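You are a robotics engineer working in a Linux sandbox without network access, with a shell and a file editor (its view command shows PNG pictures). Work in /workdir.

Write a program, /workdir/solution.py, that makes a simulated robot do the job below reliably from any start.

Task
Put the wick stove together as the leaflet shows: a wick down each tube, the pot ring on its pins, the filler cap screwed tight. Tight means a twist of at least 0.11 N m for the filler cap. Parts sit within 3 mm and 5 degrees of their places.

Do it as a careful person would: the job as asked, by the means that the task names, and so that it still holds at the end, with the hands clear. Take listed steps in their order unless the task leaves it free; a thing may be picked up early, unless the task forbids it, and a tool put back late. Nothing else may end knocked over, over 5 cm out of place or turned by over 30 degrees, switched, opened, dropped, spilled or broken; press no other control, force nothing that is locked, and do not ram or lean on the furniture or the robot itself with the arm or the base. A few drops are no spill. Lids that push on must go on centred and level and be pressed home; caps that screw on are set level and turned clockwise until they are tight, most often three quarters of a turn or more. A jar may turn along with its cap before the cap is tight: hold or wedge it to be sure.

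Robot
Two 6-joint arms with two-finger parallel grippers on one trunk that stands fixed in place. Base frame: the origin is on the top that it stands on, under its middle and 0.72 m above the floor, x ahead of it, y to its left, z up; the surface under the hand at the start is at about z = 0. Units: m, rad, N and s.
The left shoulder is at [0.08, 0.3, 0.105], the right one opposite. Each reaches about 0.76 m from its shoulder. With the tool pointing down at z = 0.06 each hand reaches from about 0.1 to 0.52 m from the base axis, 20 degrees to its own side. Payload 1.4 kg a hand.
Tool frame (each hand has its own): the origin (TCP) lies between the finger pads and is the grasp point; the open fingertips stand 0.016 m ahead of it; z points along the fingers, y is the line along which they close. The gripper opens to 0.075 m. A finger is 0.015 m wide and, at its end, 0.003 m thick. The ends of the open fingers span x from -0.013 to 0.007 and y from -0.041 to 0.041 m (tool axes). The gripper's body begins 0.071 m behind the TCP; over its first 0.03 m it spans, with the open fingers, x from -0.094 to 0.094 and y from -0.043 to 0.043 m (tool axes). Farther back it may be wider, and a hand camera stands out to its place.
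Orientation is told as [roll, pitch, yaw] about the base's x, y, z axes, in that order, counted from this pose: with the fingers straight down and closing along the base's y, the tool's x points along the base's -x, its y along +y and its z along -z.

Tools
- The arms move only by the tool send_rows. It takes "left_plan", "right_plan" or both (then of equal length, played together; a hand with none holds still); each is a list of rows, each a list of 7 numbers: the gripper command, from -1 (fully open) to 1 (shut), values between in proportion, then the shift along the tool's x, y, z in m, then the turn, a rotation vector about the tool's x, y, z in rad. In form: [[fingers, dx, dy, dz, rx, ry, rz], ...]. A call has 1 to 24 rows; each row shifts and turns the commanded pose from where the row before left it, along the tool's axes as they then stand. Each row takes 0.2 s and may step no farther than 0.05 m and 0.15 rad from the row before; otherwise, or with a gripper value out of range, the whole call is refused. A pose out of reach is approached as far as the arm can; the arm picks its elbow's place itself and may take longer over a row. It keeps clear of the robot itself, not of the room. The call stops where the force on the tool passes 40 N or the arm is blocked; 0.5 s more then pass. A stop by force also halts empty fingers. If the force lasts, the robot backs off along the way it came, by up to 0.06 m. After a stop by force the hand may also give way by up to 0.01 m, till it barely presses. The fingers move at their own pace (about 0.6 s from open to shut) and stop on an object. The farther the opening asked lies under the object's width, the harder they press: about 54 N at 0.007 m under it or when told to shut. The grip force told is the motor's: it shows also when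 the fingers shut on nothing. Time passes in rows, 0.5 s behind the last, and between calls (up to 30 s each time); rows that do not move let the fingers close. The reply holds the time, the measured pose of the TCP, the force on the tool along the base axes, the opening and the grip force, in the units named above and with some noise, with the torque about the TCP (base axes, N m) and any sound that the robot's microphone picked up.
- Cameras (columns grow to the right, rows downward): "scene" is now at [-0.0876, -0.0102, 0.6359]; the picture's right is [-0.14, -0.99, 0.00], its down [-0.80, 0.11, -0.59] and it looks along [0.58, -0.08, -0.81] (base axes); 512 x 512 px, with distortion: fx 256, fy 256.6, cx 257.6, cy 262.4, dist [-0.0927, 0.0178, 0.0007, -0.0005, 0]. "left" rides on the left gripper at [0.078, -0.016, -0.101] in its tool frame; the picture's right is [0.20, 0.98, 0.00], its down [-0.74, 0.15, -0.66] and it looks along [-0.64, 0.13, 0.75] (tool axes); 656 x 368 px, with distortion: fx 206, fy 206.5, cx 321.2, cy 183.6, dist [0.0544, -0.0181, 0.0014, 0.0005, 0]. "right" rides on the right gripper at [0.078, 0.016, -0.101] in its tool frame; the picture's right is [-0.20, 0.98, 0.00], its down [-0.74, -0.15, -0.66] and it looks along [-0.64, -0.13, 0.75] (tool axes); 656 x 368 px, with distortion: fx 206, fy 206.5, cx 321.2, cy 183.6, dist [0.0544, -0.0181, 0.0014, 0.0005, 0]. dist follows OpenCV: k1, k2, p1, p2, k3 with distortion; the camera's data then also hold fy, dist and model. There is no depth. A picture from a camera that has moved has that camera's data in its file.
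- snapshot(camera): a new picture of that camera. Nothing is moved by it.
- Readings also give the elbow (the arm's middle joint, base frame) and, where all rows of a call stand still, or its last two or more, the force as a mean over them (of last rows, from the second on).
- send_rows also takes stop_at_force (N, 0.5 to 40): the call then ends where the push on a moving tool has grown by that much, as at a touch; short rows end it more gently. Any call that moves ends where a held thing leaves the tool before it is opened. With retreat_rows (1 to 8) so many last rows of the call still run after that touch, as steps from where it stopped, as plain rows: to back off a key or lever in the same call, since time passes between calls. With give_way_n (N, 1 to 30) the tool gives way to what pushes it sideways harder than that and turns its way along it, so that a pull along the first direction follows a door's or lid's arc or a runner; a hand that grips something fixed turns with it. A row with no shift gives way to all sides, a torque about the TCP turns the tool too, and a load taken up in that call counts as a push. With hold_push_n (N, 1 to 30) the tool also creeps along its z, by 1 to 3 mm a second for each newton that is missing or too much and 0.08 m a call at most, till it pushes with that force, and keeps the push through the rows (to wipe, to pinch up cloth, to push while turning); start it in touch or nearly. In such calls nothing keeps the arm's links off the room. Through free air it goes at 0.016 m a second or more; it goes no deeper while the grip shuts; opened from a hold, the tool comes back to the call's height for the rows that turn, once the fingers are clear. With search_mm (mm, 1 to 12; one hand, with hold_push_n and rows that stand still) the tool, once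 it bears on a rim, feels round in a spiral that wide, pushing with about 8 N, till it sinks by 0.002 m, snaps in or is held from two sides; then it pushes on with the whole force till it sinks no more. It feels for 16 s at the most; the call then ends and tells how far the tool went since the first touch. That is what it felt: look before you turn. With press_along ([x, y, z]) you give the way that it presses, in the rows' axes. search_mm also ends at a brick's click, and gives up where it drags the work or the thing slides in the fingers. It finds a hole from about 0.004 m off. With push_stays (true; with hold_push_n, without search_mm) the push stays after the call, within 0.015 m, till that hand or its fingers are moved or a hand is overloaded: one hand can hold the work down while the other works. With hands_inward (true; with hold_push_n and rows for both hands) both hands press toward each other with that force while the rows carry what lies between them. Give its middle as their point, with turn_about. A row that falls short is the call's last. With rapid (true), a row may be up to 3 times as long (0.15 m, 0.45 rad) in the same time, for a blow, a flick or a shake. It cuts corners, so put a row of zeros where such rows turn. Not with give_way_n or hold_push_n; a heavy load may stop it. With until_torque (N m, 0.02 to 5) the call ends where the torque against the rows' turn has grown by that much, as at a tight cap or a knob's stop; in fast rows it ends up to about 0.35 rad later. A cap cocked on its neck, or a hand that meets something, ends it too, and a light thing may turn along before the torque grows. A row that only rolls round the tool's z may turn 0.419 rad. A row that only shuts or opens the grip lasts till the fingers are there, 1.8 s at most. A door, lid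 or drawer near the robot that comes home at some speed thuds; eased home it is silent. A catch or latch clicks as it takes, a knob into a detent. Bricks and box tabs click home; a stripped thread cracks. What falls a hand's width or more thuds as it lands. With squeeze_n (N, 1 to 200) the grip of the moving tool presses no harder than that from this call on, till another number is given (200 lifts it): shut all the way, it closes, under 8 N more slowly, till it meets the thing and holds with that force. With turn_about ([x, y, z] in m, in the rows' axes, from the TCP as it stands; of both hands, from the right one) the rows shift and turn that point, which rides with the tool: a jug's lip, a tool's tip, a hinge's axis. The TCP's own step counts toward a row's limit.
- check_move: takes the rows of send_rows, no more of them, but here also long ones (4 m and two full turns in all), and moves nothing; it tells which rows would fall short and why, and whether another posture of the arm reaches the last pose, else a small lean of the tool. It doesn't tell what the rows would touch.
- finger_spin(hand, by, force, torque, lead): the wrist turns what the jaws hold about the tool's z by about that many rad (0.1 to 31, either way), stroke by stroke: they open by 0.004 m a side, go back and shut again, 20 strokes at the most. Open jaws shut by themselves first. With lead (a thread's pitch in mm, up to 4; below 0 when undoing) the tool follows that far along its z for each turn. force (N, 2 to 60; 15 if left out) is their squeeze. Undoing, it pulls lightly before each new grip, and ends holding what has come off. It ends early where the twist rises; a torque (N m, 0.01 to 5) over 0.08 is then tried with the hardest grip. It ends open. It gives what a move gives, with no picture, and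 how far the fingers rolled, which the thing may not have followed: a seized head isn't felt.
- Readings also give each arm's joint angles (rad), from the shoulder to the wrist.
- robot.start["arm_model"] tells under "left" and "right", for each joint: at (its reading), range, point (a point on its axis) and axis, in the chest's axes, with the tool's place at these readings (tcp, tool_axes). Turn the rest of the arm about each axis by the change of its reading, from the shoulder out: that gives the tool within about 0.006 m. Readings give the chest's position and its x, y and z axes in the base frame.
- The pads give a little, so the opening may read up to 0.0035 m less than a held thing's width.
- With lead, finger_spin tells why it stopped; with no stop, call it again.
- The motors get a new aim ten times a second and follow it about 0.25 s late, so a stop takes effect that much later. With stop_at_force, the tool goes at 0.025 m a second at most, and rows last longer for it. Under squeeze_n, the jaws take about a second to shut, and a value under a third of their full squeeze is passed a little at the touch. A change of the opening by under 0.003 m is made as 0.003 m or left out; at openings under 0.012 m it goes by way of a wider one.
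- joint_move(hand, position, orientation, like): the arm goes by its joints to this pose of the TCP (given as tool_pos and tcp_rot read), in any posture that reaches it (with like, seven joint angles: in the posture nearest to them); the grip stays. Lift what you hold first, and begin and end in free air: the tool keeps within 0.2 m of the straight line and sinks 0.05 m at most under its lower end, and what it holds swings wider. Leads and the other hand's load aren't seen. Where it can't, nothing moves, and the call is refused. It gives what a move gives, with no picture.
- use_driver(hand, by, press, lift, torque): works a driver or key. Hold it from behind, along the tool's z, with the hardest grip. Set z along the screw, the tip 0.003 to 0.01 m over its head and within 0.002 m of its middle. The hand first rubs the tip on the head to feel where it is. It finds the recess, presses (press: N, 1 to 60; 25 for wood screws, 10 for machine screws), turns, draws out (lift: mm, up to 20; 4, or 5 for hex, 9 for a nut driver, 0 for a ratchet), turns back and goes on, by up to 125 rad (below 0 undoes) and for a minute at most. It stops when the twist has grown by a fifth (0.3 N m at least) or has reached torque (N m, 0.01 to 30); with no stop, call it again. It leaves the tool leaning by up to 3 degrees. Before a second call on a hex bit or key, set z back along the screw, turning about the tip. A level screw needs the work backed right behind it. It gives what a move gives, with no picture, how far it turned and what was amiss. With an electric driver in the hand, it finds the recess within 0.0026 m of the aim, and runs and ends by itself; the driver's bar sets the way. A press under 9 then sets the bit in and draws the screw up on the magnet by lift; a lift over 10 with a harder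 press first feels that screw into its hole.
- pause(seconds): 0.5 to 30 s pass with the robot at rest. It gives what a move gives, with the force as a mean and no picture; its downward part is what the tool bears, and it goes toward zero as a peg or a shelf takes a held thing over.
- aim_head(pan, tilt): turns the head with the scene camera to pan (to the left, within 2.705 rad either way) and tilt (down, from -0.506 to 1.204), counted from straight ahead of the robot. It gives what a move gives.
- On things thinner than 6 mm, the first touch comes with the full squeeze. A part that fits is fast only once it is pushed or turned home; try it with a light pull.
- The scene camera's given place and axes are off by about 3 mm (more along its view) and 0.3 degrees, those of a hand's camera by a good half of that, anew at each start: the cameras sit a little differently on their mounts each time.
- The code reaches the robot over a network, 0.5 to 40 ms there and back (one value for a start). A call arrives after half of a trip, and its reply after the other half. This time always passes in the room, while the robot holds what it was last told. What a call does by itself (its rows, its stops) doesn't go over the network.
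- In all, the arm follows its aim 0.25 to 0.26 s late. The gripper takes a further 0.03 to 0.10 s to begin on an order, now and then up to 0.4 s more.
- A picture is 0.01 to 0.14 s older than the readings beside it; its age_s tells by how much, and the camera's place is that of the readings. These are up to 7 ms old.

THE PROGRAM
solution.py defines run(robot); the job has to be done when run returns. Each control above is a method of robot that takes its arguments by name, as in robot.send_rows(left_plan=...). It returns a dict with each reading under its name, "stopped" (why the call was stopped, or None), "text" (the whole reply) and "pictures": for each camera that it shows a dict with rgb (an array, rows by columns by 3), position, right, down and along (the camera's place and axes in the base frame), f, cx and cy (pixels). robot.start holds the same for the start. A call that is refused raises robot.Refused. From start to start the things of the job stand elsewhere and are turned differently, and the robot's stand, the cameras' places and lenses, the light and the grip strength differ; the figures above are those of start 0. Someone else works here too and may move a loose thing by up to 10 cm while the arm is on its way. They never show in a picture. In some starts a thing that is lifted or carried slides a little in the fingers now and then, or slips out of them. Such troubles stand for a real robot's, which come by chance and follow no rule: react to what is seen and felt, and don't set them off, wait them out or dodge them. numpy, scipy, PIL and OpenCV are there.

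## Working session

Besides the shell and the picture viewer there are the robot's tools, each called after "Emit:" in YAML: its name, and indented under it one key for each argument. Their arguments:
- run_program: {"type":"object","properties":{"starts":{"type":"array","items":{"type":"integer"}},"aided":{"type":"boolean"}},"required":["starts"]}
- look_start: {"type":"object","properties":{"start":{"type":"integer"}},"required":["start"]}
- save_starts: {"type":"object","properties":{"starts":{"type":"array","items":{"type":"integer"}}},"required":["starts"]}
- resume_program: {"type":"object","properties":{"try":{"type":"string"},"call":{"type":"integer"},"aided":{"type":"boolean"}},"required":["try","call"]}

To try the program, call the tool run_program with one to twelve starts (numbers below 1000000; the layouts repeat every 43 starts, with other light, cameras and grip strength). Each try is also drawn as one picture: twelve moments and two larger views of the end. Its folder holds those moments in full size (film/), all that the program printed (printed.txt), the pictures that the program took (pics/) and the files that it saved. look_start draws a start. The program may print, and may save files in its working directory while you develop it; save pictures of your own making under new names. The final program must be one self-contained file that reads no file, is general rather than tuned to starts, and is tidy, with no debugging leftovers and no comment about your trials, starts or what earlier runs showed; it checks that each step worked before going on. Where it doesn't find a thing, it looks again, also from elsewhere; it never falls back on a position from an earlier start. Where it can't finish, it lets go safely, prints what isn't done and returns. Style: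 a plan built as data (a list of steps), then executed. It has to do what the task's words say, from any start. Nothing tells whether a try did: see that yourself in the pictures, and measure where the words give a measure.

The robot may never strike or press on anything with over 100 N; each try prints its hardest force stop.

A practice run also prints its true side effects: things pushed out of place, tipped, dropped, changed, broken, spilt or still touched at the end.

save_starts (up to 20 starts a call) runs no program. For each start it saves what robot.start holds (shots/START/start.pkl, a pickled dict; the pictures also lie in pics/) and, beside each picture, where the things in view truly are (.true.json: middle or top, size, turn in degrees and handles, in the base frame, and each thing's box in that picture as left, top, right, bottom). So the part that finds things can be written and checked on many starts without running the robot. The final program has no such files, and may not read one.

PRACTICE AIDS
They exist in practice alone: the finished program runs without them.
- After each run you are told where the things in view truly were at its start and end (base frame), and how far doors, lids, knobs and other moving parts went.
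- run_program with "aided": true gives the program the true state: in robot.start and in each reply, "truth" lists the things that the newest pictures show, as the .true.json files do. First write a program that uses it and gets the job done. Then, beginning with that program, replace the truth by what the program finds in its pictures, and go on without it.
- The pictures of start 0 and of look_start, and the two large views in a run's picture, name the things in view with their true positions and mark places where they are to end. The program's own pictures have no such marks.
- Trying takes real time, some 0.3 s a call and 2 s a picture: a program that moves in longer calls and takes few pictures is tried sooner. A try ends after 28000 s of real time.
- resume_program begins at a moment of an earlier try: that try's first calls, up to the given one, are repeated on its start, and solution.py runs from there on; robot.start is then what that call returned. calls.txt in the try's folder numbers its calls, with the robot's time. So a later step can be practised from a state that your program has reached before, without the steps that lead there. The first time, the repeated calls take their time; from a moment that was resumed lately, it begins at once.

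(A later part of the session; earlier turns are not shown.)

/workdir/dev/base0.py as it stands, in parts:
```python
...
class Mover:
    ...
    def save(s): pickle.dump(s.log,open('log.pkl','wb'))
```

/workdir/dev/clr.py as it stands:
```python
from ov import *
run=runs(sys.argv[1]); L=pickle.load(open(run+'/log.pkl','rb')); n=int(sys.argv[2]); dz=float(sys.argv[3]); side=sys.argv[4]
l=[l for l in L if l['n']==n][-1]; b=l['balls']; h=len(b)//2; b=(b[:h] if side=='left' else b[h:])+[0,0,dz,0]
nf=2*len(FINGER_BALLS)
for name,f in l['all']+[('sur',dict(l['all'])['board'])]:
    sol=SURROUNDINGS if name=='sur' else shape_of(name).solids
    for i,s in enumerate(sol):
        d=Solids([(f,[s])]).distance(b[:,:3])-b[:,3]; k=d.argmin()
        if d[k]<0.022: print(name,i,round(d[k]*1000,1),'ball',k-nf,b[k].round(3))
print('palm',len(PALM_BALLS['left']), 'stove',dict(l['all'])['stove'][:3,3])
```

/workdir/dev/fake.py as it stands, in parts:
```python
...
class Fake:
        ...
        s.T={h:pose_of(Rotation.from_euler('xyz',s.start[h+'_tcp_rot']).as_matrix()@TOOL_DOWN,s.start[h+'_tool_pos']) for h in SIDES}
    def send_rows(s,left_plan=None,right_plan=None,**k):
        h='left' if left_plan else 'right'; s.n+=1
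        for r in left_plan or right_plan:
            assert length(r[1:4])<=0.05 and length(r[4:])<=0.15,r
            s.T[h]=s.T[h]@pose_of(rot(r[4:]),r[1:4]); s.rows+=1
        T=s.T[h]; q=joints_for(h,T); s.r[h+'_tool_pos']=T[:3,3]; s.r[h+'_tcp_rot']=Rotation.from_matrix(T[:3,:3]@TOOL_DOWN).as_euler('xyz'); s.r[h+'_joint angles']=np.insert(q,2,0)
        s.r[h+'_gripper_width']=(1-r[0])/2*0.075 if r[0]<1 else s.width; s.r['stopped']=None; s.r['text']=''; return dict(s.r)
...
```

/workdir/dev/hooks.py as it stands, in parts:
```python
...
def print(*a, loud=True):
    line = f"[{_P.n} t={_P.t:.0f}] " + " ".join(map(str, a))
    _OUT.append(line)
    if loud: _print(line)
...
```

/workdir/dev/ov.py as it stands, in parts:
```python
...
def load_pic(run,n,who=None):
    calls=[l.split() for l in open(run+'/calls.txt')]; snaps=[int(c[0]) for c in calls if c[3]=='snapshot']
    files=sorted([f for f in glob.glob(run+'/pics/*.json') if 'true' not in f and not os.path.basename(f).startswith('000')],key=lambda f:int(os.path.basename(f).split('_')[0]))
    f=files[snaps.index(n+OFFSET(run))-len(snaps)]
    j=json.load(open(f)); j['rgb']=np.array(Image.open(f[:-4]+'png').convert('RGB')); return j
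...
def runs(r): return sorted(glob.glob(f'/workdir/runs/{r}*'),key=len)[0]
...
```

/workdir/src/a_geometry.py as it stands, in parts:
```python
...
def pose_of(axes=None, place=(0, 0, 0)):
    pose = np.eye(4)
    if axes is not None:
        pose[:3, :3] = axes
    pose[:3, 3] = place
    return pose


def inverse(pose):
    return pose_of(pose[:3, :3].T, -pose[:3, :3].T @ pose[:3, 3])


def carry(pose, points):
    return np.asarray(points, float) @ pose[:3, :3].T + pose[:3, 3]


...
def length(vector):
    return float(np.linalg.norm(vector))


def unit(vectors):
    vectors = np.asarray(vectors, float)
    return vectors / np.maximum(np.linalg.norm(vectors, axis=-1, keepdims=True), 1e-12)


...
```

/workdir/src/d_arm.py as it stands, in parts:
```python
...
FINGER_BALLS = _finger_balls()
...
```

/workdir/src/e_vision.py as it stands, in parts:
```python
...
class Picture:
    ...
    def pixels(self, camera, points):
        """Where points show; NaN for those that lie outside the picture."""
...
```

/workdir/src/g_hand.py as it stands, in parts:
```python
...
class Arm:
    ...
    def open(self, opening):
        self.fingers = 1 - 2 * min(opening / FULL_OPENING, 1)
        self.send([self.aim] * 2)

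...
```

```bash
cd /workdir/dev; cat ov.py pic.py; python3 clr.py 023_start4 464 -0.04 right; ls ../runs/023_start4/pics | tail -30
```

```text
"""ov.py RUN name n1 n2 ... : overlays of logged sightings (cyan before, magenta after). name '*' = all sighted in that picture"""
from lib import *
import os
def shape_of(name): return {'stove':STOVE,'board':BOARD}.get(name) or KINDS[name].shape
def load_pic(run,n,who=None):
    calls=[l.split() for l in open(run+'/calls.txt')]; snaps=[int(c[0]) for c in calls if c[3]=='snapshot']
    files=sorted([f for f in glob.glob(run+'/pics/*.json') if 'true' not in f and not os.path.basename(f).startswith('000')],key=lambda f:int(os.path.basename(f).split('_')[0]))
    f=files[snaps.index(n+OFFSET(run))-len(snaps)]
    j=json.load(open(f)); j['rgb']=np.array(Image.open(f[:-4]+'png').convert('RGB')); return j
def OFFSET(run): return int(os.environ.get('OFF',0))
def runs(r): return sorted(glob.glob(f'/workdir/runs/{r}*'),key=len)[0]
def hides_of(l):
    eye=l['cam'][:3,3]; b=l['balls']; b=b[np.linalg.norm(b[:,:3]-eye,axis=1)>b[:,3]+0.015]+[0,0,0,0.0015]
    S=Solids([(f,shape_of(n).solids) for n,f in l['all'] if not (n==l['name'] and np.abs(f-l['frame']).max()<1e-9)]+[(np.eye(4),ROBOT_STAND[1:])])
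    return lambda P:(S.entry(eye,P)<1)|balls_hide(b,eye,P)
if __name__=='__main__':
    run=runs(sys.argv[1]); L=pickle.load(open(run+'/log.pkl','rb')); name=sys.argv[2]; ims=[]
    size=int(os.environ.get('S',110)); ns=list(map(int,sys.argv[3:])); out=int(os.environ.get('O',440)); raw=os.environ.get('RAW')
    for n in ns:
        ls=[l for l in L if l['n']==n and (name=='*' or name in l['name'])]
        if not ls: print('none at',n); continue
        shot=load_pic(run,n,ls[0]['who']); pic=Picture(shot); im=None
        uvs=[[pic.trace(l['cam'],shape_of(l['name']),l[k],hides_of(l)).pixels for l in ls] for k in ('before','frame')]
        a,b=(np.vstack(u) for u in uvs)
        crop=around(b if len(b) else np.array([[328,184.]]),size,shot['rgb'].shape) if size<368 else None; sc=out/size if crop else 1.5
        if raw: ims.append(label(draw(shot['rgb'],[],sc,crop),n))
        im=draw(shot['rgb'],a,sc,crop,(0,255,255)); im=draw(shot['rgb'],b,sc,crop,im=im); ims.append(label(im,f"{n} {ls[0]['who']} {ls[-1]['res']}"))
    tile(ims,min(len(ims),int(os.environ.get('C',3))))
"""pic.py RUN n1 n2 ...: the raw pictures of these calls"""
from ov import *
run=runs(sys.argv[1]); ims=[label(draw(load_pic(run,int(n))['rgb'],[],float(os.environ.get('Z',1)),None),n) for n in sys.argv[2:]]
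tile(ims,min(len(ims),int(os.environ.get('C',2))))
stove 0 21.3 ball -102 [ 0.312 -0.027  0.083  0.002]
stove 5 20.6 ball -102 [ 0.312 -0.027  0.083  0.002]
stove 6 9.1 ball -102 [ 0.312 -0.027  0.083  0.002]
stove 7 10.5 ball -102 [ 0.312 -0.027  0.083  0.002]
board 4 17.4 ball 30 [ 0.058 -0.286  0.068  0.05 ]
pot ring 0 10.3 ball 3 [ 0.309 -0.019  0.212  0.013]
filler cap 0 5.3 ball -102 [ 0.312 -0.027  0.083  0.002]
filler cap 1 10.7 ball -102 [ 0.312 -0.027  0.083  0.002]
palm 30 stove [0.3206 0.0828 0.0148]
463_right.json
463_right.png
464_left.json
464_left.png
466_right.json
466_right.png
467_left.json
467_left.png
471_right.json
471_right.png
472_left.json
472_left.png
477_right.json
477_right.png
478_left.json
478_left.png
486_right.json
486_right.png
490_right.json
490_right.png
492_right.json
492_right.png
503_left.json
503_left.png
504_right.json
504_right.png
507_right.json
507_right.png
509_right.json
509_right.png
```

```bash
cd /workdir/dev; grep -nE "see left filler|see left pot ring|see left outer" ../runs/023_start4/trace.txt | tail -12 | cut -c1-100; Z=1.2 python3 pic.py 023_start4 439 463
```

```text
948:[375 t=622]       see left pot ring: True 0.59/237 moved 0.6mm 0.1deg | err [ -7.3 -13.3   1.9] 
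972:[382 t=628]       see left pot ring: True 0.70/243 moved 0.7mm 0.1deg | err [ -6.8 -13.8  -0.5] 
979:[385 t=631]       see left pot ring: True 0.67/249 moved 0.1mm 0.0deg | err [ -7.3 -13.6   0.7] 
986:[388 t=633]       see left pot ring: True 0.61/252 moved 0.1mm 0.1deg | err [ -7.1 -13.7   1.3] 
997:[394 t=638]       see left pot ring: True 0.63/251 moved 0.2mm 0.0deg | err [ -7.2 -13.3   0.5] 
1028:[403 t=651]       see left pot ring: True 0.61/336 0.61/336 moved 0.7mm 0.2deg | err [-0.8  0.2
1079:[422 t=696]       see left filler cap: True 0.89/16 moved 0.8mm 0.2deg | err [-0.7  0.8  0.3] t
1086:[425 t=699]       see left filler cap: True 0.87/17 moved 0.3mm 0.0deg | err [-0.8  1.2  0.1] t
1093:[428 t=701]       see left filler cap: True 0.89/18 moved 0.1mm 0.1deg | err [-0.3  0.2  0.4] t
1106:[433 t=705]       see left filler cap: True 0.89/18 moved 0.7mm 0.1deg | err [-0.4  0.7  0.1] t
1117:[439 t=710]       see left filler cap: True 0.89/19 moved 0.2mm 0.1deg | err [-0.8  0.3  0.6] t
1168:[463 t=753]       see left filler cap: None  moved 0.0mm 0.0deg
```

View /workdir/view/a.png

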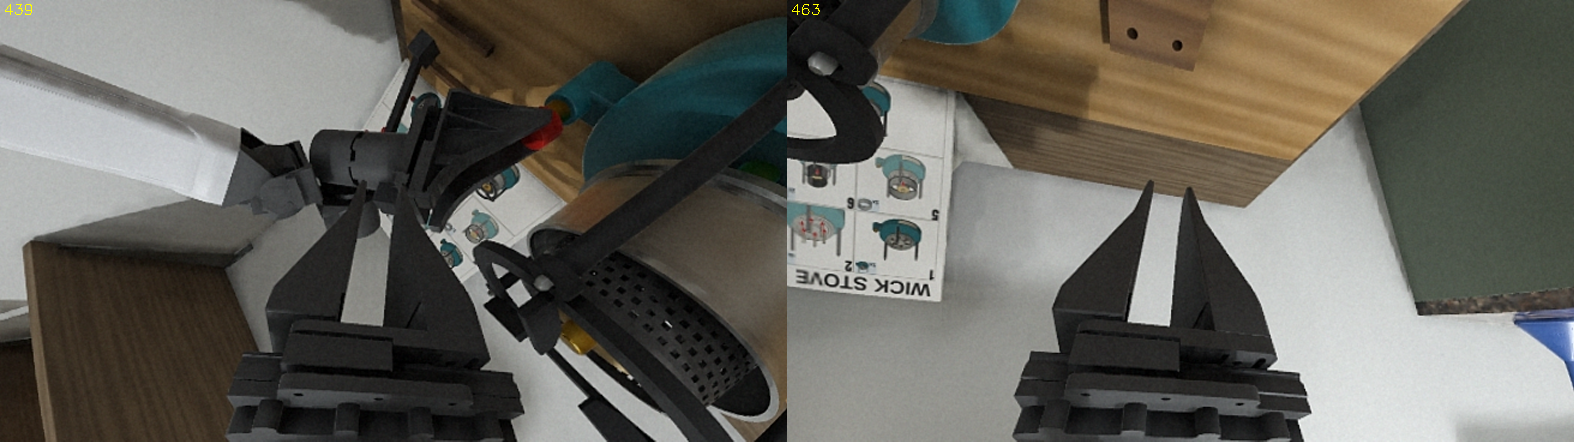

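```bash
cd /workdir/dev; cat > ballov.py <<'E'
"""ballov.py RUN n cx cy size ...: collision balls of both arms over pictures"""
from ov import *
run=runs(sys.argv[1]); L=pickle.load(open(run+'/log.pkl','rb')); ims=[]
for spec in sys.argv[2:]:
    n,cx,cy,size=map(int,spec.split(','))
    l=[l for l in L if l['n']==n][-1]; shot=load_pic(run,n); pic=Picture(shot); b=l['balls'].astype(float); h=len(b)//2
    b=b[h:] if l['who']=='left' else b[:h] if l['who']=='right' else b
    sc=760/size; x0,y0=cx-size//2,cy-size//2
    M=np.array([[sc,0,-x0*sc],[0,sc,-y0*sc]]); raw=cv2.warpAffine(np.clip(255*(shot['rgb']/255.)**0.6,0,255).astype(np.uint8),M,(760,760),flags=cv2.INTER_CUBIC); im=raw.copy()
    eye=l['cam'][:3,3]; mask=np.zeros((760,760),np.uint8)
    for c in b:
        r=unit(c[:3]-eye); u=unit(np.cross(r,[0.3,0.2,1])); v=np.cross(r,u); a=np.linspace(0,2*np.pi,24)
        px=pic.pixels(l['cam'],c[:3]+c[3]*(np.cos(a)[:,None]*u+np.sin(a)[:,None]*v))
        if not np.isnan(px).any(): cv2.fillPoly(mask,[((px-[x0,y0])*sc).astype(np.int32)],1)
    cs,_=cv2.findContours(mask,cv2.RETR_LIST,cv2.CHAIN_APPROX_NONE); cv2.drawContours(im,cs,-1,(255,0,255),1)
    ims.append(im)
Image.fromarray(np.hstack(ims)).save('/workdir/view/a.png')
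E
python3 ballov.py 023_start4 439,360,130,260; grep -nE "see (left|right) (filler|pot ring)" ../runs/023_start19/trace.txt | cut -c1-70 | tail -50 | awk '{print $1,$4,$5}' | tr '\n' ';'
```

```text
995:[400 right pot;998:[401 left pot;1002:[403 right pot;1005:[404 left pot;1009:[406 right pot;1012:[407 left pot;1026:[412 left pot;1029:[413 right pot;1057:[423 right filler;1061:[425 right filler;1067:[429 right filler;1075:[431 right filler;1078:[432 left filler;1082:[434 right filler;1085:[435 left filler;1089:[437 right filler;1092:[438 left filler;1098:[441 right filler;1101:[442 left filler;1123:[449 right filler;1134:[453 right filler;1137:[454 left filler;1141:[456 right filler;1144:[457 left filler;1148:[459 right filler;1151:[460 left filler;1157:[462 left filler;1160:[463 right filler;1166:[465 left filler;1169:[466 right filler;1194:[475 right filler;1200:[479 right filler;1204:[481 right filler;1219:[489 left filler;1222:[490 right filler;1263:[502 right filler;1269:[506 right filler;1273:[508 right filler;1289:[517 left filler;1292:[518 right filler;1333:[530 right filler;1338:[533 right filler;1342:[535 right filler;1359:[545 left filler;1362:[546 right filler;1402:[557 right filler;1407:[560 right filler;1411:[562 right filler;1427:[571 left filler;1430:[572 right filler;
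```

View /workdir/view/a.png

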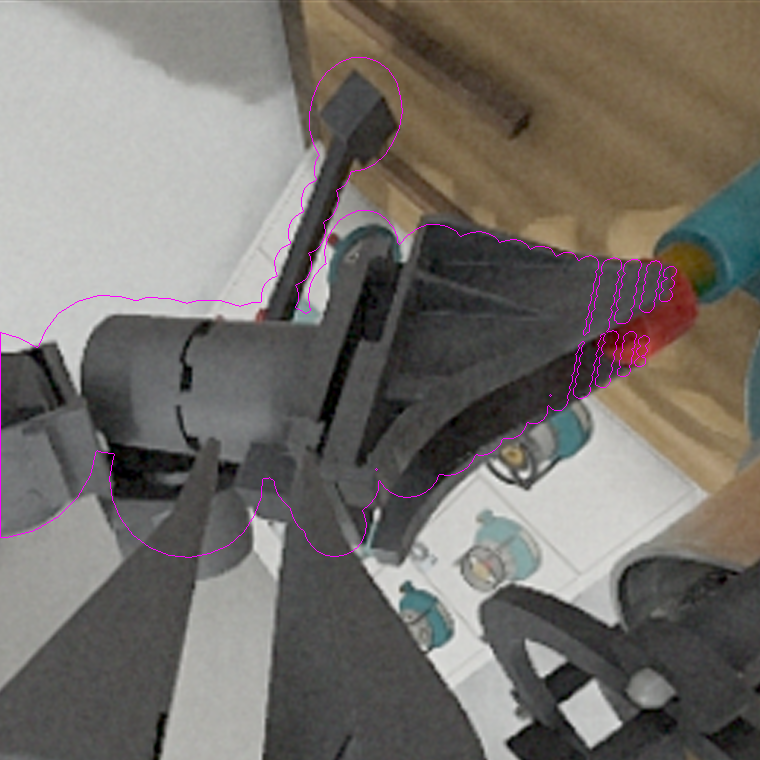

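```bash
cd /workdir/dev; cat > findview.py <<'E'
from ov import *
out=[]
for run in sorted(glob.glob('/workdir/runs/023_*')):
    L=pickle.load(open(run+'/log.pkl','rb')); seen=set()
    for l in L[::-1]:
        if l['n'] in seen or l['who']=='scene': continue
        seen.add(l['n']); b=l['balls'].astype(float); h=len(b)//2; own,b=(b[:h],b[h:]) if l['who']=='left' else (b[h:],b[:h])
        nf=2*len(FINGER_BALLS); P=b[nf:nf+20,:3]
        x=unit(P[16]-P[0]); y=unit(P[3]-P[0]); z=np.cross(x,y)
        tail=P[:4].mean(axis=0)+0.015*z; c=carry(inverse(l['cam']),tail)
        if c[2]<0.05 or abs(c[0]/c[2])>1.1 or not -0.7<c[1]/c[2]<0.0: continue
        ray=unit(tail-l['cam'][:3,3]); op=length(b[0,:3]-b[nf//2,:3])-0.003
        out.append((run[-11:],l['n'],round(length(c),3),(np.array([x,y,z])@ray).round(2),int(321+206*c[0]/c[2]),int(184+206*c[1]/c[2]),round(op,3)))
for ax in range(3):
    print('along',ax)
    for o in sorted(out,key=lambda o:-abs(o[3][ax])+2*o[2])[:14]: print(o)
E
python3 findview.py
```

```text
along 0
('023_start36', 611, 0.211, array([ 0.98, -0.12,  0.14]), 407, 61, 0.029)
('023_start36', 638, 0.209, array([ 0.97, -0.17,  0.17]), 402, 67, 0.029)
('023_start36', 604, 0.204, array([ 0.91, -0.13,  0.4 ]), 416, 85, 0.029)
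('023_start36', 623, 0.205, array([ 0.91, -0.13,  0.39]), 415, 85, 0.029)
('023_start36', 617, 0.207, array([ 0.91, -0.13,  0.4 ]), 417, 84, 0.029)
('023_start36', 644, 0.206, array([ 0.9 , -0.19,  0.38]), 409, 87, 0.029)
('023_start36', 632, 0.201, array([ 0.84, -0.19,  0.51]), 415, 97, 0.029)
('023_start14', 405, 0.195, array([ 0.76, -0.62,  0.2 ]), 306, 128, 0.03)
('023_start14', 408, 0.202, array([ 0.76, -0.6 ,  0.25]), 321, 123, 0.03)
('023_start14', 411, 0.207, array([ 0.76, -0.59,  0.28]), 324, 121, 0.03)
('/023_start4', 275, 0.289, array([-0.86, -0.21, -0.47]), 177, 172, 0.075)
('/023_start4', 270, 0.29, array([-0.86, -0.21, -0.47]), 176, 172, 0.075)
('/023_start4', 267, 0.29, array([-0.86, -0.22, -0.46]), 180, 171, 0.075)
('/023_start4', 264, 0.293, array([-0.86, -0.27, -0.43]), 191, 158, 0.075)
along 1
('023_start19', 298, 0.197, array([ 0.29, -0.95, -0.14]), 107, 117, 0.017)
('023_start19', 295, 0.199, array([ 0.28, -0.95, -0.11]), 120, 122, 0.017)
('/023_start4', 340, 0.221, array([-0.08,  0.99,  0.1 ]), 439, 56, 0.004)
('023_start14', 338, 0.189, array([ 0.18, -0.92,  0.35]), 244, 77, 0.004)
('023_start18', 395, 0.192, array([-0.08,  0.91,  0.41]), 445, 107, 0.004)
('/023_start4', 343, 0.226, array([0.03, 0.97, 0.26]), 384, 75, 0.004)
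('/023_start4', 357, 0.228, array([0.07, 0.95, 0.29]), 372, 78, 0.019)
('023_start27', 394, 0.245, array([-0.12, -0.98,  0.17]), 178, 181, 0.006)
('023_start18', 468, 0.212, array([ 0.41, -0.91, -0.05]), 396, 181, 0.029)
('023_start27', 397, 0.247, array([-0.11, -0.98,  0.18]), 183, 179, 0.006)
('023_start16', 411, 0.26, array([-0.07, -0.99,  0.14]), 186, 176, 0.006)
('023_start16', 408, 0.26, array([-0.08, -0.99,  0.12]), 183, 181, 0.006)
('023_start18', 471, 0.213, array([ 0.46, -0.89, -0.03]), 404, 168, 0.029)
('/023_start4', 346, 0.233, array([0.13, 0.93, 0.35]), 352, 81, 0.004)
along 2
('/023_start1', 28, 0.152, array([ 0.02, -0.72, -0.69]), 140, 118, 0.075)
('023_start34', 386, 0.216, array([0.16, 0.63, 0.76]), 284, 72, 0.004)
('023_start34', 383, 0.211, array([0.15, 0.65, 0.75]), 290, 70, 0.004)
('023_start34', 391, 0.216, array([0.17, 0.64, 0.75]), 284, 70, 0.004)
('023_start34', 380, 0.202, array([0.12, 0.68, 0.72]), 300, 63, 0.004)
('023_start34', 397, 0.194, array([0.08, 0.71, 0.7 ]), 316, 61, 0.019)
('023_start34', 377, 0.185, array([-0.01,  0.75,  0.66]), 336, 51, 0.004)
('023_start18', 404, 0.228, array([0.17, 0.74, 0.65]), 349, 109, 0.004)
('023_start18', 407, 0.231, array([0.2 , 0.73, 0.65]), 345, 108, 0.004)
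('023_start18', 413, 0.233, array([0.2 , 0.73, 0.65]), 345, 107, 0.004)
('/023_start1', 30, 0.369, array([ 0.05,  0.38, -0.92]), 313, 175, 0.075)
('023_start18', 419, 0.211, array([0.1, 0.8, 0.6]), 375, 112, 0.019)
('023_start18', 401, 0.221, array([0.14, 0.77, 0.62]), 360, 110, 0.004)
('023_start18', 398, 0.206, array([0.04, 0.83, 0.56]), 390, 110, 0.004)
```

```bash
cd /workdir/dev; python3 ballov.py 023_start19 298,130,110,230 && cp ../view/a.png ../view/b1.png; python3 ballov.py 023_start14 338,250,90,230 405,310,110,230 && cp ../view/a.png ../view/b2.png; python3 ballov.py 023_start36 611,400,80,230;  python3 - <<'E'
from PIL import Image
import numpy as np
a=np.hstack([np.array(Image.open('/workdir/view/b1.png')),np.array(Image.open('/workdir/view/a.png'))]); b=np.array(Image.open('/workdir/view/b2.png'))
Image.fromarray(np.vstack([a,b])).save('/workdir/view/a.png')
E
```

```text
(no output)
```

View /workdir/view/a.png

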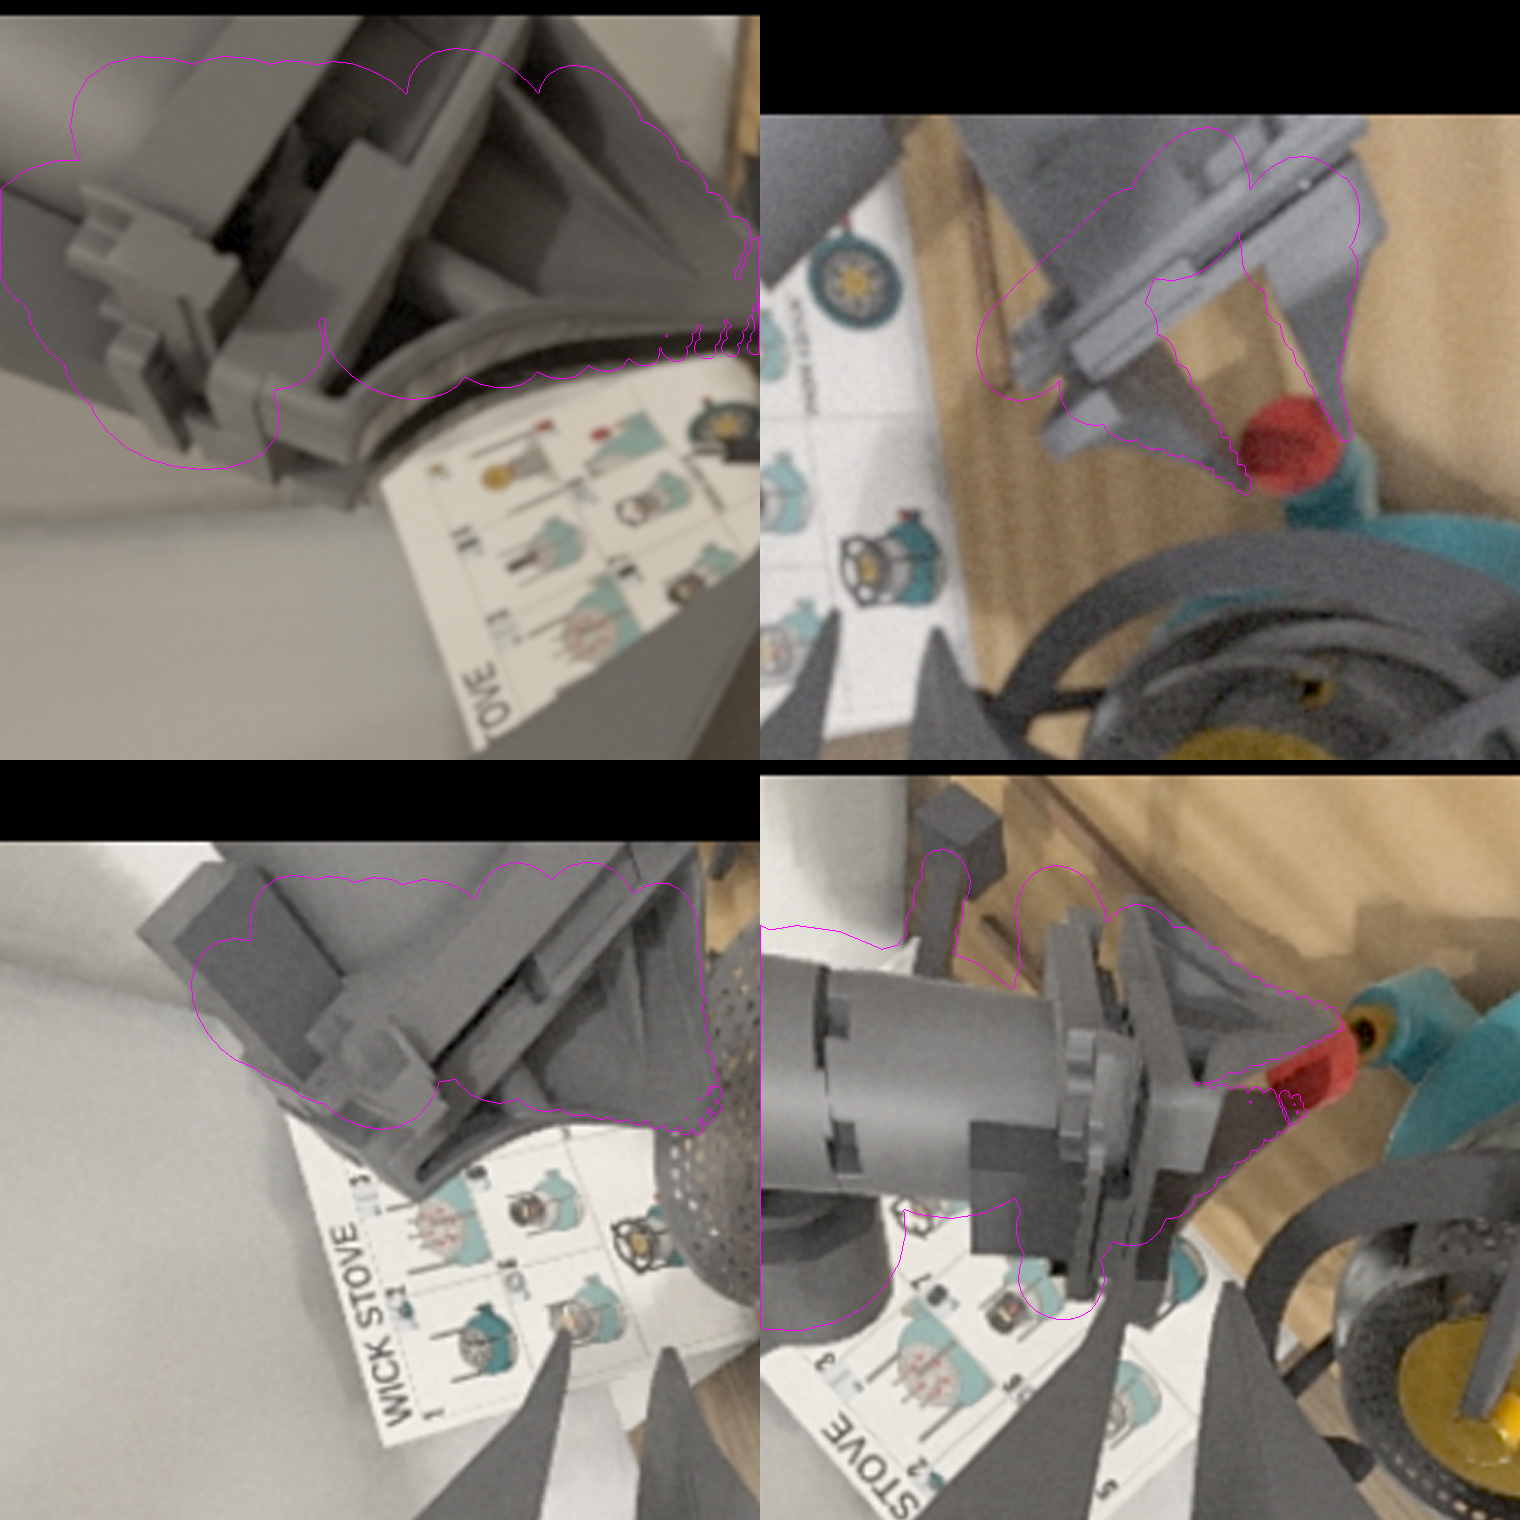

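```bash
cd /workdir/dev; cat > gridov.py <<'E'
"""gridov.py RUN,n,cx,cy,size,axis,value ...: a cm grid of the other hand's tool frame over pictures"""
from ov import *
ims=[]
for spec in sys.argv[1:]:
    r,n,cx,cy,size,axis,val=spec.split(','); n,cx,cy,size,axis=map(int,(n,cx,cy,size,axis)); val=float(val)
    run=runs(r); L=pickle.load(open(run+'/log.pkl','rb'))
    l=[l for l in L if l['n']==n][-1]; shot=load_pic(run,n); pic=Picture(shot); b=l['balls'].astype(float); h=len(b)//2
    b=b[h:] if l['who']=='left' else b[:h]
    nf=h-30-7-8; P=b[nf:nf+20,:3]
    x=unit(P[16]-P[0]); y=unit(P[3]-P[0]); A=np.c_[x,y,np.cross(x,y)]; T=pose_of(A,P[0]-A@[-0.083,-0.032,-0.08])
    sc=760/size; x0,y0=cx-size//2,cy-size//2
    M=np.array([[sc,0,-x0*sc],[0,sc,-y0*sc]]); im=cv2.warpAffine(np.clip(255*(shot['rgb']/255.)**0.6,0,255).astype(np.uint8),M,(760,760),flags=cv2.INTER_CUBIC)
    rng={0:range(-11,2),1:range(-6,7),2:range(-14,3)}; a1,a2=[a for a in range(3) if a!=axis]
    for i in rng[a1]:
        for j in rng[a2]:
            p=np.zeros(3); p[axis]=val; p[a1]=i/100; p[a2]=j/100
            px=pic.pixels(l['cam'],carry(T,p[None]))[0]
            if np.isnan(px).any(): continue
            u=tuple(((px-[x0,y0])*sc).astype(int).tolist()); cv2.circle(im,u,2,(255,0,255),-1)
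            if i%2==0 and j%2==0: cv2.putText(im,f"{i},{j}",u,0,0.4,(255,255,0),1,cv2.LINE_AA)
    ims.append(im)
Image.fromarray(np.vstack([np.hstack(ims[i:i+2]) for i in range(0,len(ims),2)])).save('/workdir/view/a.png')
E
python3 gridov.py 023_start19,298,130,110,230,1,0.028 023_start14,338,240,90,230,1,0.02 023_start36,611,400,80,200,0,-0.09 023_start14,405,300,120,200,0,-0.088
```

```text
(no output)
```

View /workdir/view/a.png

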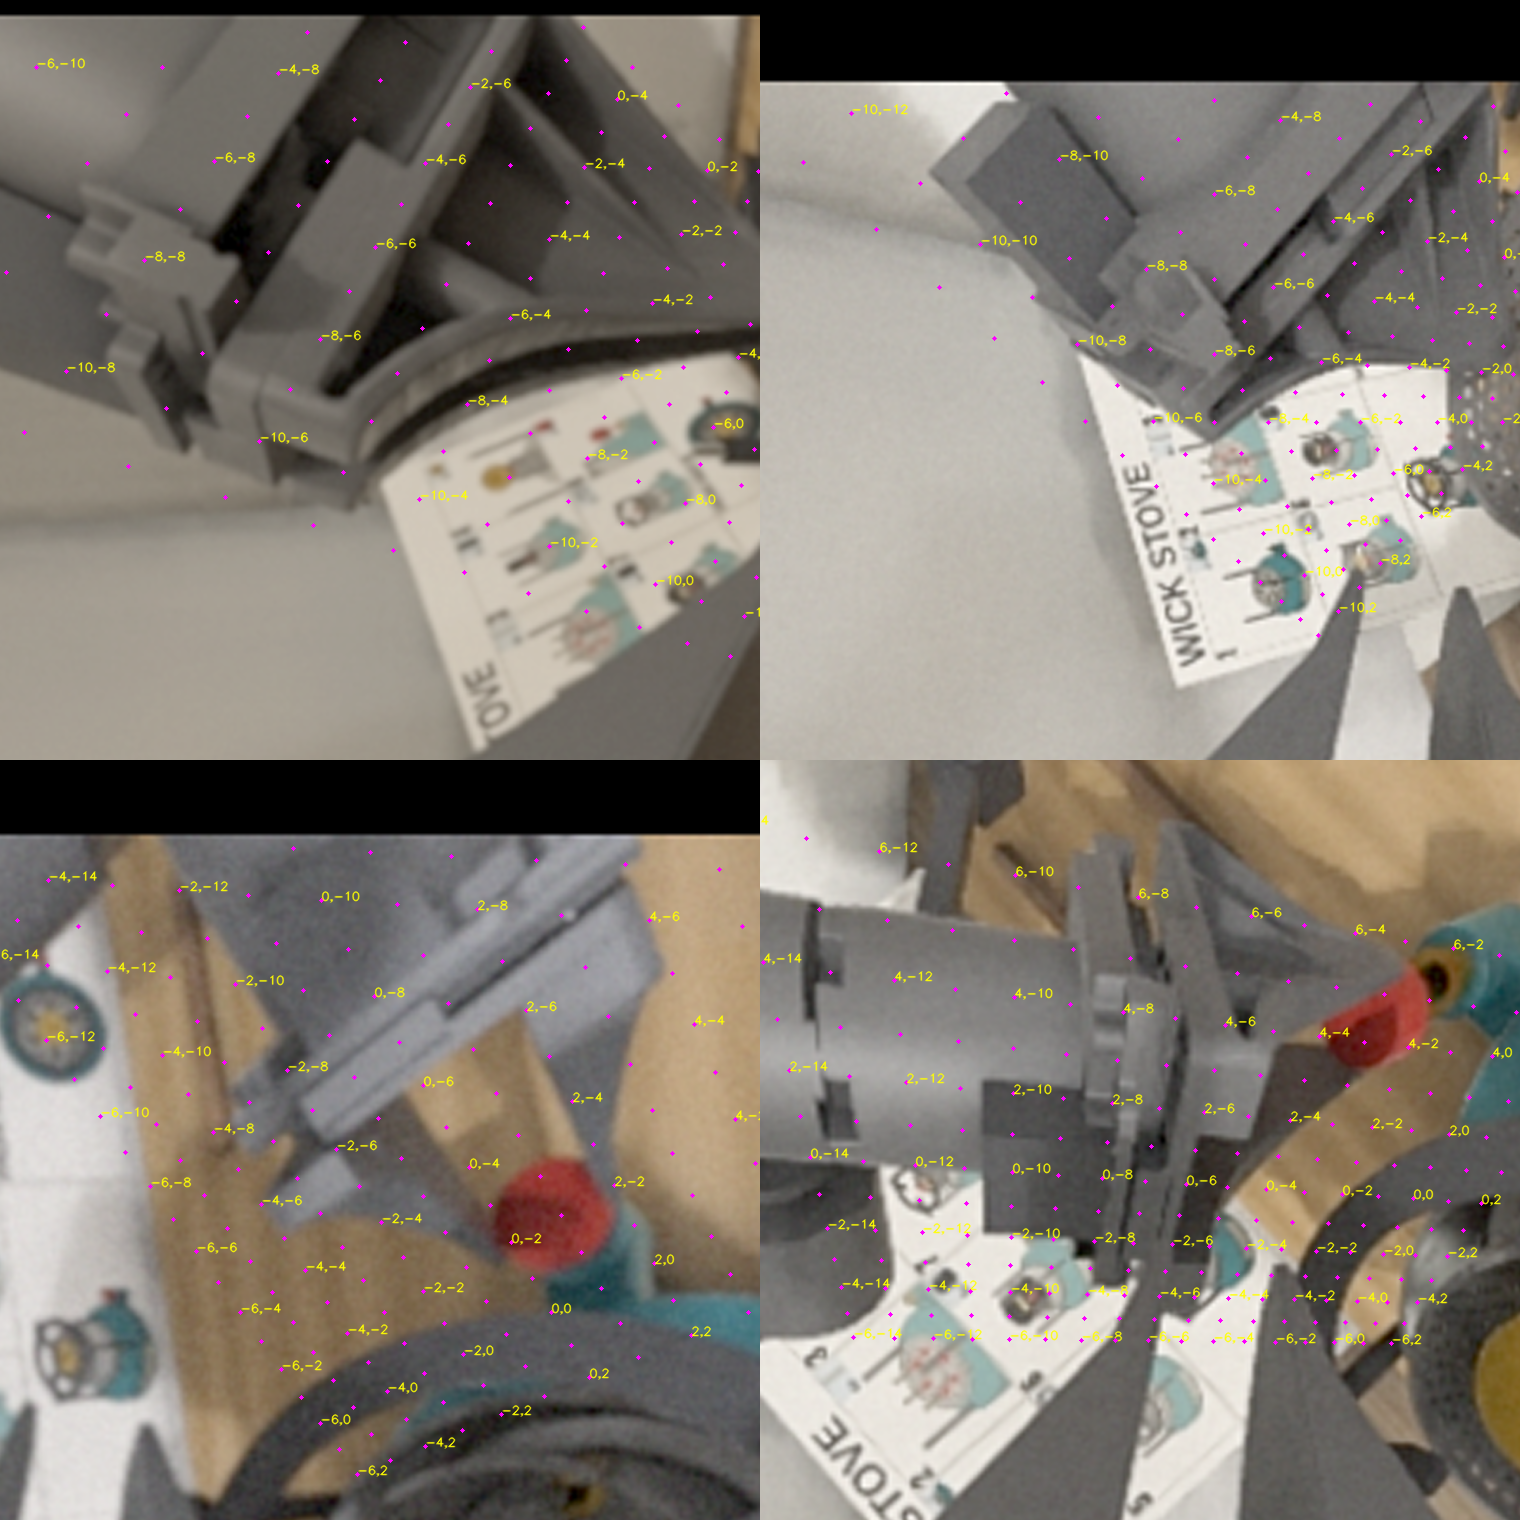

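```bash
cd /workdir; for k in 1 4 6 34 36; do echo "== $k"; grep -B3 "fell short" runs/023_start$k/trace.txt | grep -E "send_rows|fell" | sed -E 's/ +/ /g; s/send_rows //' | cut -c1-330; done
```

```text
== 1
[264 t=570] right rows=3 p=[ 0.2652 -0.1529 0.0519] F=[-5.3, -3.7, 20.3] T=[-1.68, -1.67, -0.62] w=0.0745 g=0.0 
[264 t=570] setback: the right arm fell short
[266 t=573] right rows=7 p=[ 0.2667 -0.1504 0.1089] F=[0.6, 0.3, 0.2] T=[0.09, -0.05, -0.02] w=0.075 g=0.0 
[266 t=573] setback: the right arm fell short
== 4
[376 t=625] right rows=5 p=[0.2877 0.0363 0.2161] F=[-0.7, -1.2, -1.6] T=[-0.06, 0.16, 0.02] w=0.0058 g=58.3 
[376 t=625] setback: the right arm fell short
[397 t=643] right rows=6 p=[0.3009 0.0509 0.2678] F=[0.3, -0.2, -1.3] T=[0.04, 0.01, 0.03] w=0.0197 g=0.0 
[397 t=643] setback: the right arm fell short
== 6
[287 t=597] left rows=3 p=[0.305 0.3217 0.0562] F=[2.3, -1.3, 23.8] T=[-2.79, -0.14, 0.23] w=0.0745 g=0.1 
[287 t=597] setback: the left arm fell short
[289 t=600] left rows=6 p=[0.3013 0.3223 0.0984] F=[1.8, -0.7, 0.3] T=[-0.01, -0.02, -0.04] w=0.075 g=0.1 
[289 t=600] setback: the left arm fell short
[305 t=627] left rows=3 p=[0.3039 0.3218 0.0569] F=[-0.4, -1.3, 25.3] T=[-3.17, -0.22, -0.02] w=0.0745 g=0.0 
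[305 t=627] setback: the left arm fell short
[307 t=630] left rows=6 p=[0.3025 0.3224 0.0927] F=[-0.5, -0.3, -2.8] T=[-0.1, -0.02, 0.02] w=0.075 g=0.0 
[307 t=630] setback: the left arm fell short
[309 t=633] left rows=5 p=[0.3029 0.3225 0.1365] F=[0.1, -0.8, -0.4] T=[-0.07, 0.0, 0.01] w=0.075 g=0.1 ['left hand out of reach, approached as far as the arm can: row 4 (row 4: joint 4 at its end (1 is at the shoulder); short by 0.003 m and 0.0 rad)']
[309 t=633] setback: the left arm fell short
[331 t=686] left rows=3 p=[0.305 0.3208 0.0569] F=[0.3, -1.6, 23.5] T=[-2.99, -0.22, 0.0] w=0.0745 g=0.2 
[331 t=686] setback: the left arm fell short
[333 t=690] left rows=6 p=[0.3013 0.3222 0.097 ] F=[0.5, 0.1, -1.1] T=[-0.06, 0.04, 0.0] w=0.075 g=0.0 
[333 t=690] setback: the left arm fell short
== 34
[441 t=730] right rows=24 p=[ 0.0146 -0.1814 0.0799] F=[-0.6, -1.7, 0.3] T=[0.01, 0.02, 0.0] w=0.0459 g=0.1 ["right hand out of reach, approached as far as the arm can: row 24 (row 24: the arm would meet the robot's body; short by 0.011 m and 0.087 rad)"]
[441 t=730] setback: the right arm fell short
[504 t=858] left rows=24 p=[ 0.2518 -0.0826 0.242 ] F=[1.4, -4.1, 3.4] T=[0.03, 0.07, 0.0] w=0.0185 g=0.1 ['left hand out of reach, approached as far as the arm can: row 19 (row 19: the arm would meet the other arm; short by 0.004 m and 0.0 rad)']
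[504 t=858] setback: the left arm fell short
[536 t=888] right rows=3 p=[ 0.3131 -0.0457 0.1052] F=[4.2, -5.9, 8.1] T=[1.02, 0.37, -0.26] w=0.0289 g=32.2 
[536 t=888] setback: the right arm fell short
[555 t=926] right rows=7 p=[ 0.3085 -0.0672 0.1139] F=[1.6, 0.8, 0.9] T=[-0.03, 0.04, -0.02] w=0.0289 g=31.9 
[555 t=926] setback: the right arm fell short
[578 t=946] right rows=3 p=[ 0.3128 -0.0449 0.1068] F=[1.8, -10.4, 12.7] T=[1.63, -0.02, -0.03] w=0.0289 g=31.4 
[578 t=946] setback: the right arm fell short
== 36
[301 t=501] left rows=5 p=[ 0.1757 -0.251 0.051 ] F=[0.3, 0.0, 0.5] T=[0.05, 0.01, 0.02] w=0.0337 g=0.0 ['left hand out of reach, approached as far as the arm can: row 4 (row 4: the arm would meet the other arm; short by 0.005 m and 0.0 rad)']
[301 t=501] setback: the left arm fell short
[498 t=822] setback: the left arm fell short
[523 t=844] setback: the left arm fell short
[575 t=907] right rows=3 p=[ 0.3078 -0.0358 0.1072] F=[3.8, -14.0, 6.1] T=[1.81, 0.34, -0.22] w=0.029 g=27.9 
[575 t=907] setback: the right arm fell short
[589 t=919] right rows=3 p=[ 0.3036 -0.0352 0.1051] F=[-0.1, -1.8, 3.7] T=[0.3, 0.02, 0.0] w=0.029 g=28.4 
[589 t=919] setback: the right arm fell short
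```

```bash
cd /workdir; t() { awk -v a=$2 -v b=$3 '{n=substr($1,2)+0; if(n>=a && n<=b) print}' runs/$1/trace.txt | grep -vE "board|see .* stove|^\S+ \S+ <" | sed -E 's/ +/ /g; s/send_rows //' | cut -c1-200; }; t 023_start1 252 267; echo; t 023_start4 366 398
```

```text
[252 t=548] right rows=13 p=[ 0.3642 -0.2268 0.1674] F=[-0.8, 0.8, -0.4] T=[-0.03, -0.02, 0.01] w=0.075 g=0.1 
[253 t=548] candidate inner sleeve: ev 63 wit 2 at [ 0.255 -0.127 0.044] tilt 89 looks 3
[253 t=548] > post_watch inner sleeve inner sleeve 
[254 t=555] left rows=19 p=[0.186 0.201 0.1881] F=[-1.2, -1.5, 0.6] T=[-0.06, -0.02, -0.01] w=0.075 g=0.0 
[254 t=555] move inner sleeve right cost 2.4 lean 50 grip (0, 0, 0.062) from [ 0.255 -0.127 0.044] tilt 89
[254 t=555] > take inner sleeve 
[255 t=556] right rows=2 p=[ 0.3643 -0.2266 0.1675] F=[-1.2, 0.1, 0.1] T=[0.03, -0.02, -0.01] w=0.075 g=0.0 
[256 t=561] right rows=23 p=[ 0.2657 -0.1536 0.1102] F=[0.3, 0.1, -0.1] T=[-0.04, -0.02, 0.0] w=0.075 g=0.1 
[257 t=561] see right inner sleeve: True 0.69/72 0.72/72 moved 1.5mm 1.8deg | err [-1. 0.9 -0.2] tilt 91/90 z [0.006, 0.083]
[258 t=563] right rows=5 p=[ 0.2654 -0.1539 0.0864] F=[-0.2, 0.7, 1.2] T=[-0.02, -0.03, -0.02] w=0.075 g=0.0 
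[259 t=563] see right inner sleeve: True 0.68/74 0.70/74 moved 0.4mm 0.8deg | err [-1.2 1.2 -0.7] tilt 92/90 z [0.006, 0.083]
[260 t=565] right rows=6 p=[ 0.2654 -0.1535 0.057 ] F=[-2.0, -1.9, 9.1] T=[-0.83, -0.76, -0.33] w=0.0748 g=0.1 
[261 t=566] right rows=3 p=[ 0.2652 -0.1536 0.0559] F=[-4.2, -1.9, 14.4] T=[-1.1, -1.06, -0.46] w=0.0745 g=0.1 
[262 t=567] right rows=3 p=[ 0.2647 -0.153 0.0528] F=[-5.7, -1.7, 14.8] T=[-1.25, -1.22, -0.49] w=0.0745 g=0.1 
[263 t=568] right rows=3 p=[ 0.2652 -0.1527 0.0521] F=[-5.2, -4.9, 18.9] T=[-1.56, -1.61, -0.62] w=0.0745 g=0.1 
[264 t=570] right rows=3 p=[ 0.2652 -0.1529 0.0519] F=[-5.3, -3.7, 20.3] T=[-1.68, -1.67, -0.62] w=0.0745 g=0.0 
[264 t=570] setback: the right arm fell short
[264 t=570] > recover 
[265 t=570] > fit_part inner sleeve inner sleeve
[265 t=570] > find 
[265 t=570] candidate inner sleeve: ev 0 wit 0 at [ 0.254 -0.127 0.043] tilt 92 looks 0
[266 t=573] right rows=7 p=[ 0.2667 -0.1504 0.1089] F=[0.6, 0.3, 0.2] T=[0.09, -0.05, -0.02] w=0.075 g=0.0 
[266 t=573] setback: the right arm fell short
[266 t=573] > recover 
[267 t=573] > fit_part inner sleeve inner sleeve
[267 t=573] > find 
[267 t=573] candidate inner sleeve: ev 0 wit 0 at [ 0.254 -0.127 0.043] tilt 92 looks 0

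[366 t=610] see right pot ring: True 0.65/333 0.65/333 moved 0.4mm 0.1deg | err [ -7.7 -12.6 0.8] tilt 0/0 z [0.027, 0.051]
[367 t=612] right rows=4 p=[ 0.3897 -0.2658 0.0618] F=[0.8, 0.0, 0.8] T=[-0.02, 0.02, -0.03] w=0.0203 g=0.1 
[368 t=612] see right pot ring: True 0.63/319 0.63/319 moved 0.1mm 0.0deg | err [ -7.6 -12.6 0.7] tilt 0/0 z [0.027, 0.051]
[369 t=614] right rows=5 p=[ 0.3889 -0.2654 0.0334] F=[-0.5, -0.5, 1.3] T=[0.0, 0.02, 0.0] w=0.0203 g=0.1 
[370 t=616] right rows=4 p=[ 0.3881 -0.2654 0.0325] F=[-0.2, -0.5, 0.2] T=[-0.07, 0.0, 0.03] w=0.0058 g=57.8 {'squeeze_n': 50} 
[371 t=618] right rows=7 p=[ 0.3715 -0.266 0.0609] F=[-0.4, -0.6, -3.3] T=[-0.07, 0.13, -0.04] w=0.0058 g=57.7 
[372 t=618] see right pot ring: True 0.69/264 0.69/264 moved 0.2mm 0.2deg | err [ -7.6 -12.2 1.5] tilt 5/5 z [0.043, 0.082]
[372 t=618] > set_down pot ring pot ring 
[373 t=622] right rows=18 p=[0.2841 0.0342 0.223 ] F=[-0.3, -0.3, -4.6] T=[-0.11, 0.09, 0.02] w=0.0058 g=58.3 
[373 t=622] > post_watch pot ring pot ring 
[374 t=622] see right pot ring: True 0.73/264 0.74/264 moved 0.3mm 0.4deg | err [ -7.2 -13.2 1.7] tilt 5/6 z [0.198, 0.246]
[375 t=622] see left pot ring: True 0.59/237 moved 0.6mm 0.1deg | err [ -7.3 -13.3 1.9] tilt 5/6 z [0.198, 0.246]
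[376 t=625] right rows=5 p=[0.2877 0.0363 0.2161] F=[-0.7, -1.2, -1.6] T=[-0.06, 0.16, 0.02] w=0.0058 g=58.3 
[376 t=625] setback: the right arm fell short
[376 t=625] > recover 
[377 t=625] > fit_part pot ring pot ring
[378 t=625] see right pot ring: True 0.73/264 0.74/264 moved 0.1mm 0.1deg | err [ -6.9 -13.3 1.2] tilt 4/4 z [0.197, 0.237]
[378 t=625] > post_watch pot ring pot ring 
[378 t=625] > set_down pot ring pot ring 
[379 t=627] right rows=3 p=[0.2893 0.0424 0.2347] F=[-1.1, -0.3, -2.9] T=[-0.13, 0.12, -0.02] w=0.0058 g=58.4 
[380 t=628] right rows=4 p=[0.2958 0.054 0.2428] F=[-0.3, -1.0, -3.9] T=[-0.14, 0.2, -0.01] w=0.0058 g=57.7 
[380 t=628] > post_watch pot ring pot ring 
[381 t=628] see right pot ring: True 0.76/264 0.76/264 moved 0.0mm 0.0deg | err [ -6.3 -13.8 -0.4] tilt 2/2 z [0.233, 0.266]
[382 t=628] see left pot ring: True 0.70/243 moved 0.7mm 0.1deg | err [ -6.8 -13.8 -0.5] tilt 2/2 z [0.233, 0.266]
[383 t=631] right rows=5 p=[0.2956 0.0489 0.2261] F=[1.0, 0.5, -2.2] T=[-0.09, 0.13, -0.03] w=0.0058 g=58.0 
[384 t=631] see right pot ring: True 0.74/264 0.74/264 moved 0.1mm 0.0deg | err [ -7.3 -13.5 0.7] tilt 0/0 z [0.218, 0.243]
[385 t=631] see left pot ring: True 0.67/249 moved 0.1mm 0.0deg | err [ -7.3 -13.6 0.7] tilt 0/0 z [0.218, 0.243]
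[386 t=633] right rows=4 p=[0.2959 0.0466 0.2151] F=[0.8, 1.2, -2.5] T=[-0.11, 0.13, -0.04] w=0.0058 g=57.9 
[387 t=633] see right pot ring: True 0.74/264 0.74/264 moved 0.1mm 0.0deg | err [ -7. -13.7 1.2] tilt 0/0 z [0.207, 0.232]
[388 t=633] see left pot ring: True 0.61/252 moved 0.1mm 0.1deg | err [ -7.1 -13.7 1.3] tilt 0/0 z [0.207, 0.232]
[388 t=633] off_seat pot ring: side 1.2 up 13.2 tilt 0.2
[389 t=634] right rows=3 p=[0.2956 0.0445 0.2177] F=[-0.5, -0.8, -5.5] T=[-0.03, 0.11, 0.02] w=0.0058 g=57.7 
[390 t=635] right rows=3 p=[0.2954 0.045 0.22 ] F=[-0.6, -0.7, -3.9] T=[-0.08, 0.14, 0.04] w=0.0058 g=58.3 
[391 t=636] right rows=3 p=[0.2954 0.0451 0.2199] F=[0.4, -0.1, -3.8] T=[-0.11, 0.15, 0.02] w=0.0058 g=57.6 
[392 t=638] right rows=3 p=[0.2957 0.0452 0.2192] F=[0.4, -0.3, -2.8] T=[-0.09, 0.15, 0.0] w=0.0058 g=58.1 
[393 t=638] see right pot ring: True 0.72/264 0.73/264 moved 0.1mm 0.0deg | err [ -7. -13.2 0.5] tilt 0/0 z [0.212, 0.236]
[394 t=638] see left pot ring: True 0.63/251 moved 0.2mm 0.0deg | err [ -7.2 -13.3 0.5] tilt 0/0 z [0.212, 0.236]
[394 t=638] off_seat pot ring: side 0.6 up 17.4 tilt 0.2
[395 t=640] right rows=6 p=[0.2954 0.047 0.2026] F=[0.1, 0.5, -0.9] T=[-0.19, 0.09, 0.03] w=0.0058 g=57.8 
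[395 t=640] off_seat pot ring: side 1.1 up 0.9 tilt 0.1
[395 t=640] off_seat pot ring: side 1.1 up 0.9 tilt 0.1
[395 t=640] > let_go right
[396 t=641] right rows=2 p=[0.3015 0.0568 0.2143] F=[0.1, 0.4, -0.3] T=[-0.03, 0.05, 0.06] w=0.0197 g=0.1 
[397 t=643] right rows=6 p=[0.3009 0.0509 0.2678] F=[0.3, -0.2, -1.3] T=[0.04, 0.01, 0.03] w=0.0197 g=0.0 
[397 t=643] setback: the right arm fell short
[397 t=643] > recover 
[398 t=643] > fit_part pot ring pot ring
[398 t=643] > find 
[398 t=643] candidate pot ring: ev 0 wit 0 at [0.321 0.084 0.208] tilt 0 looks 0
```

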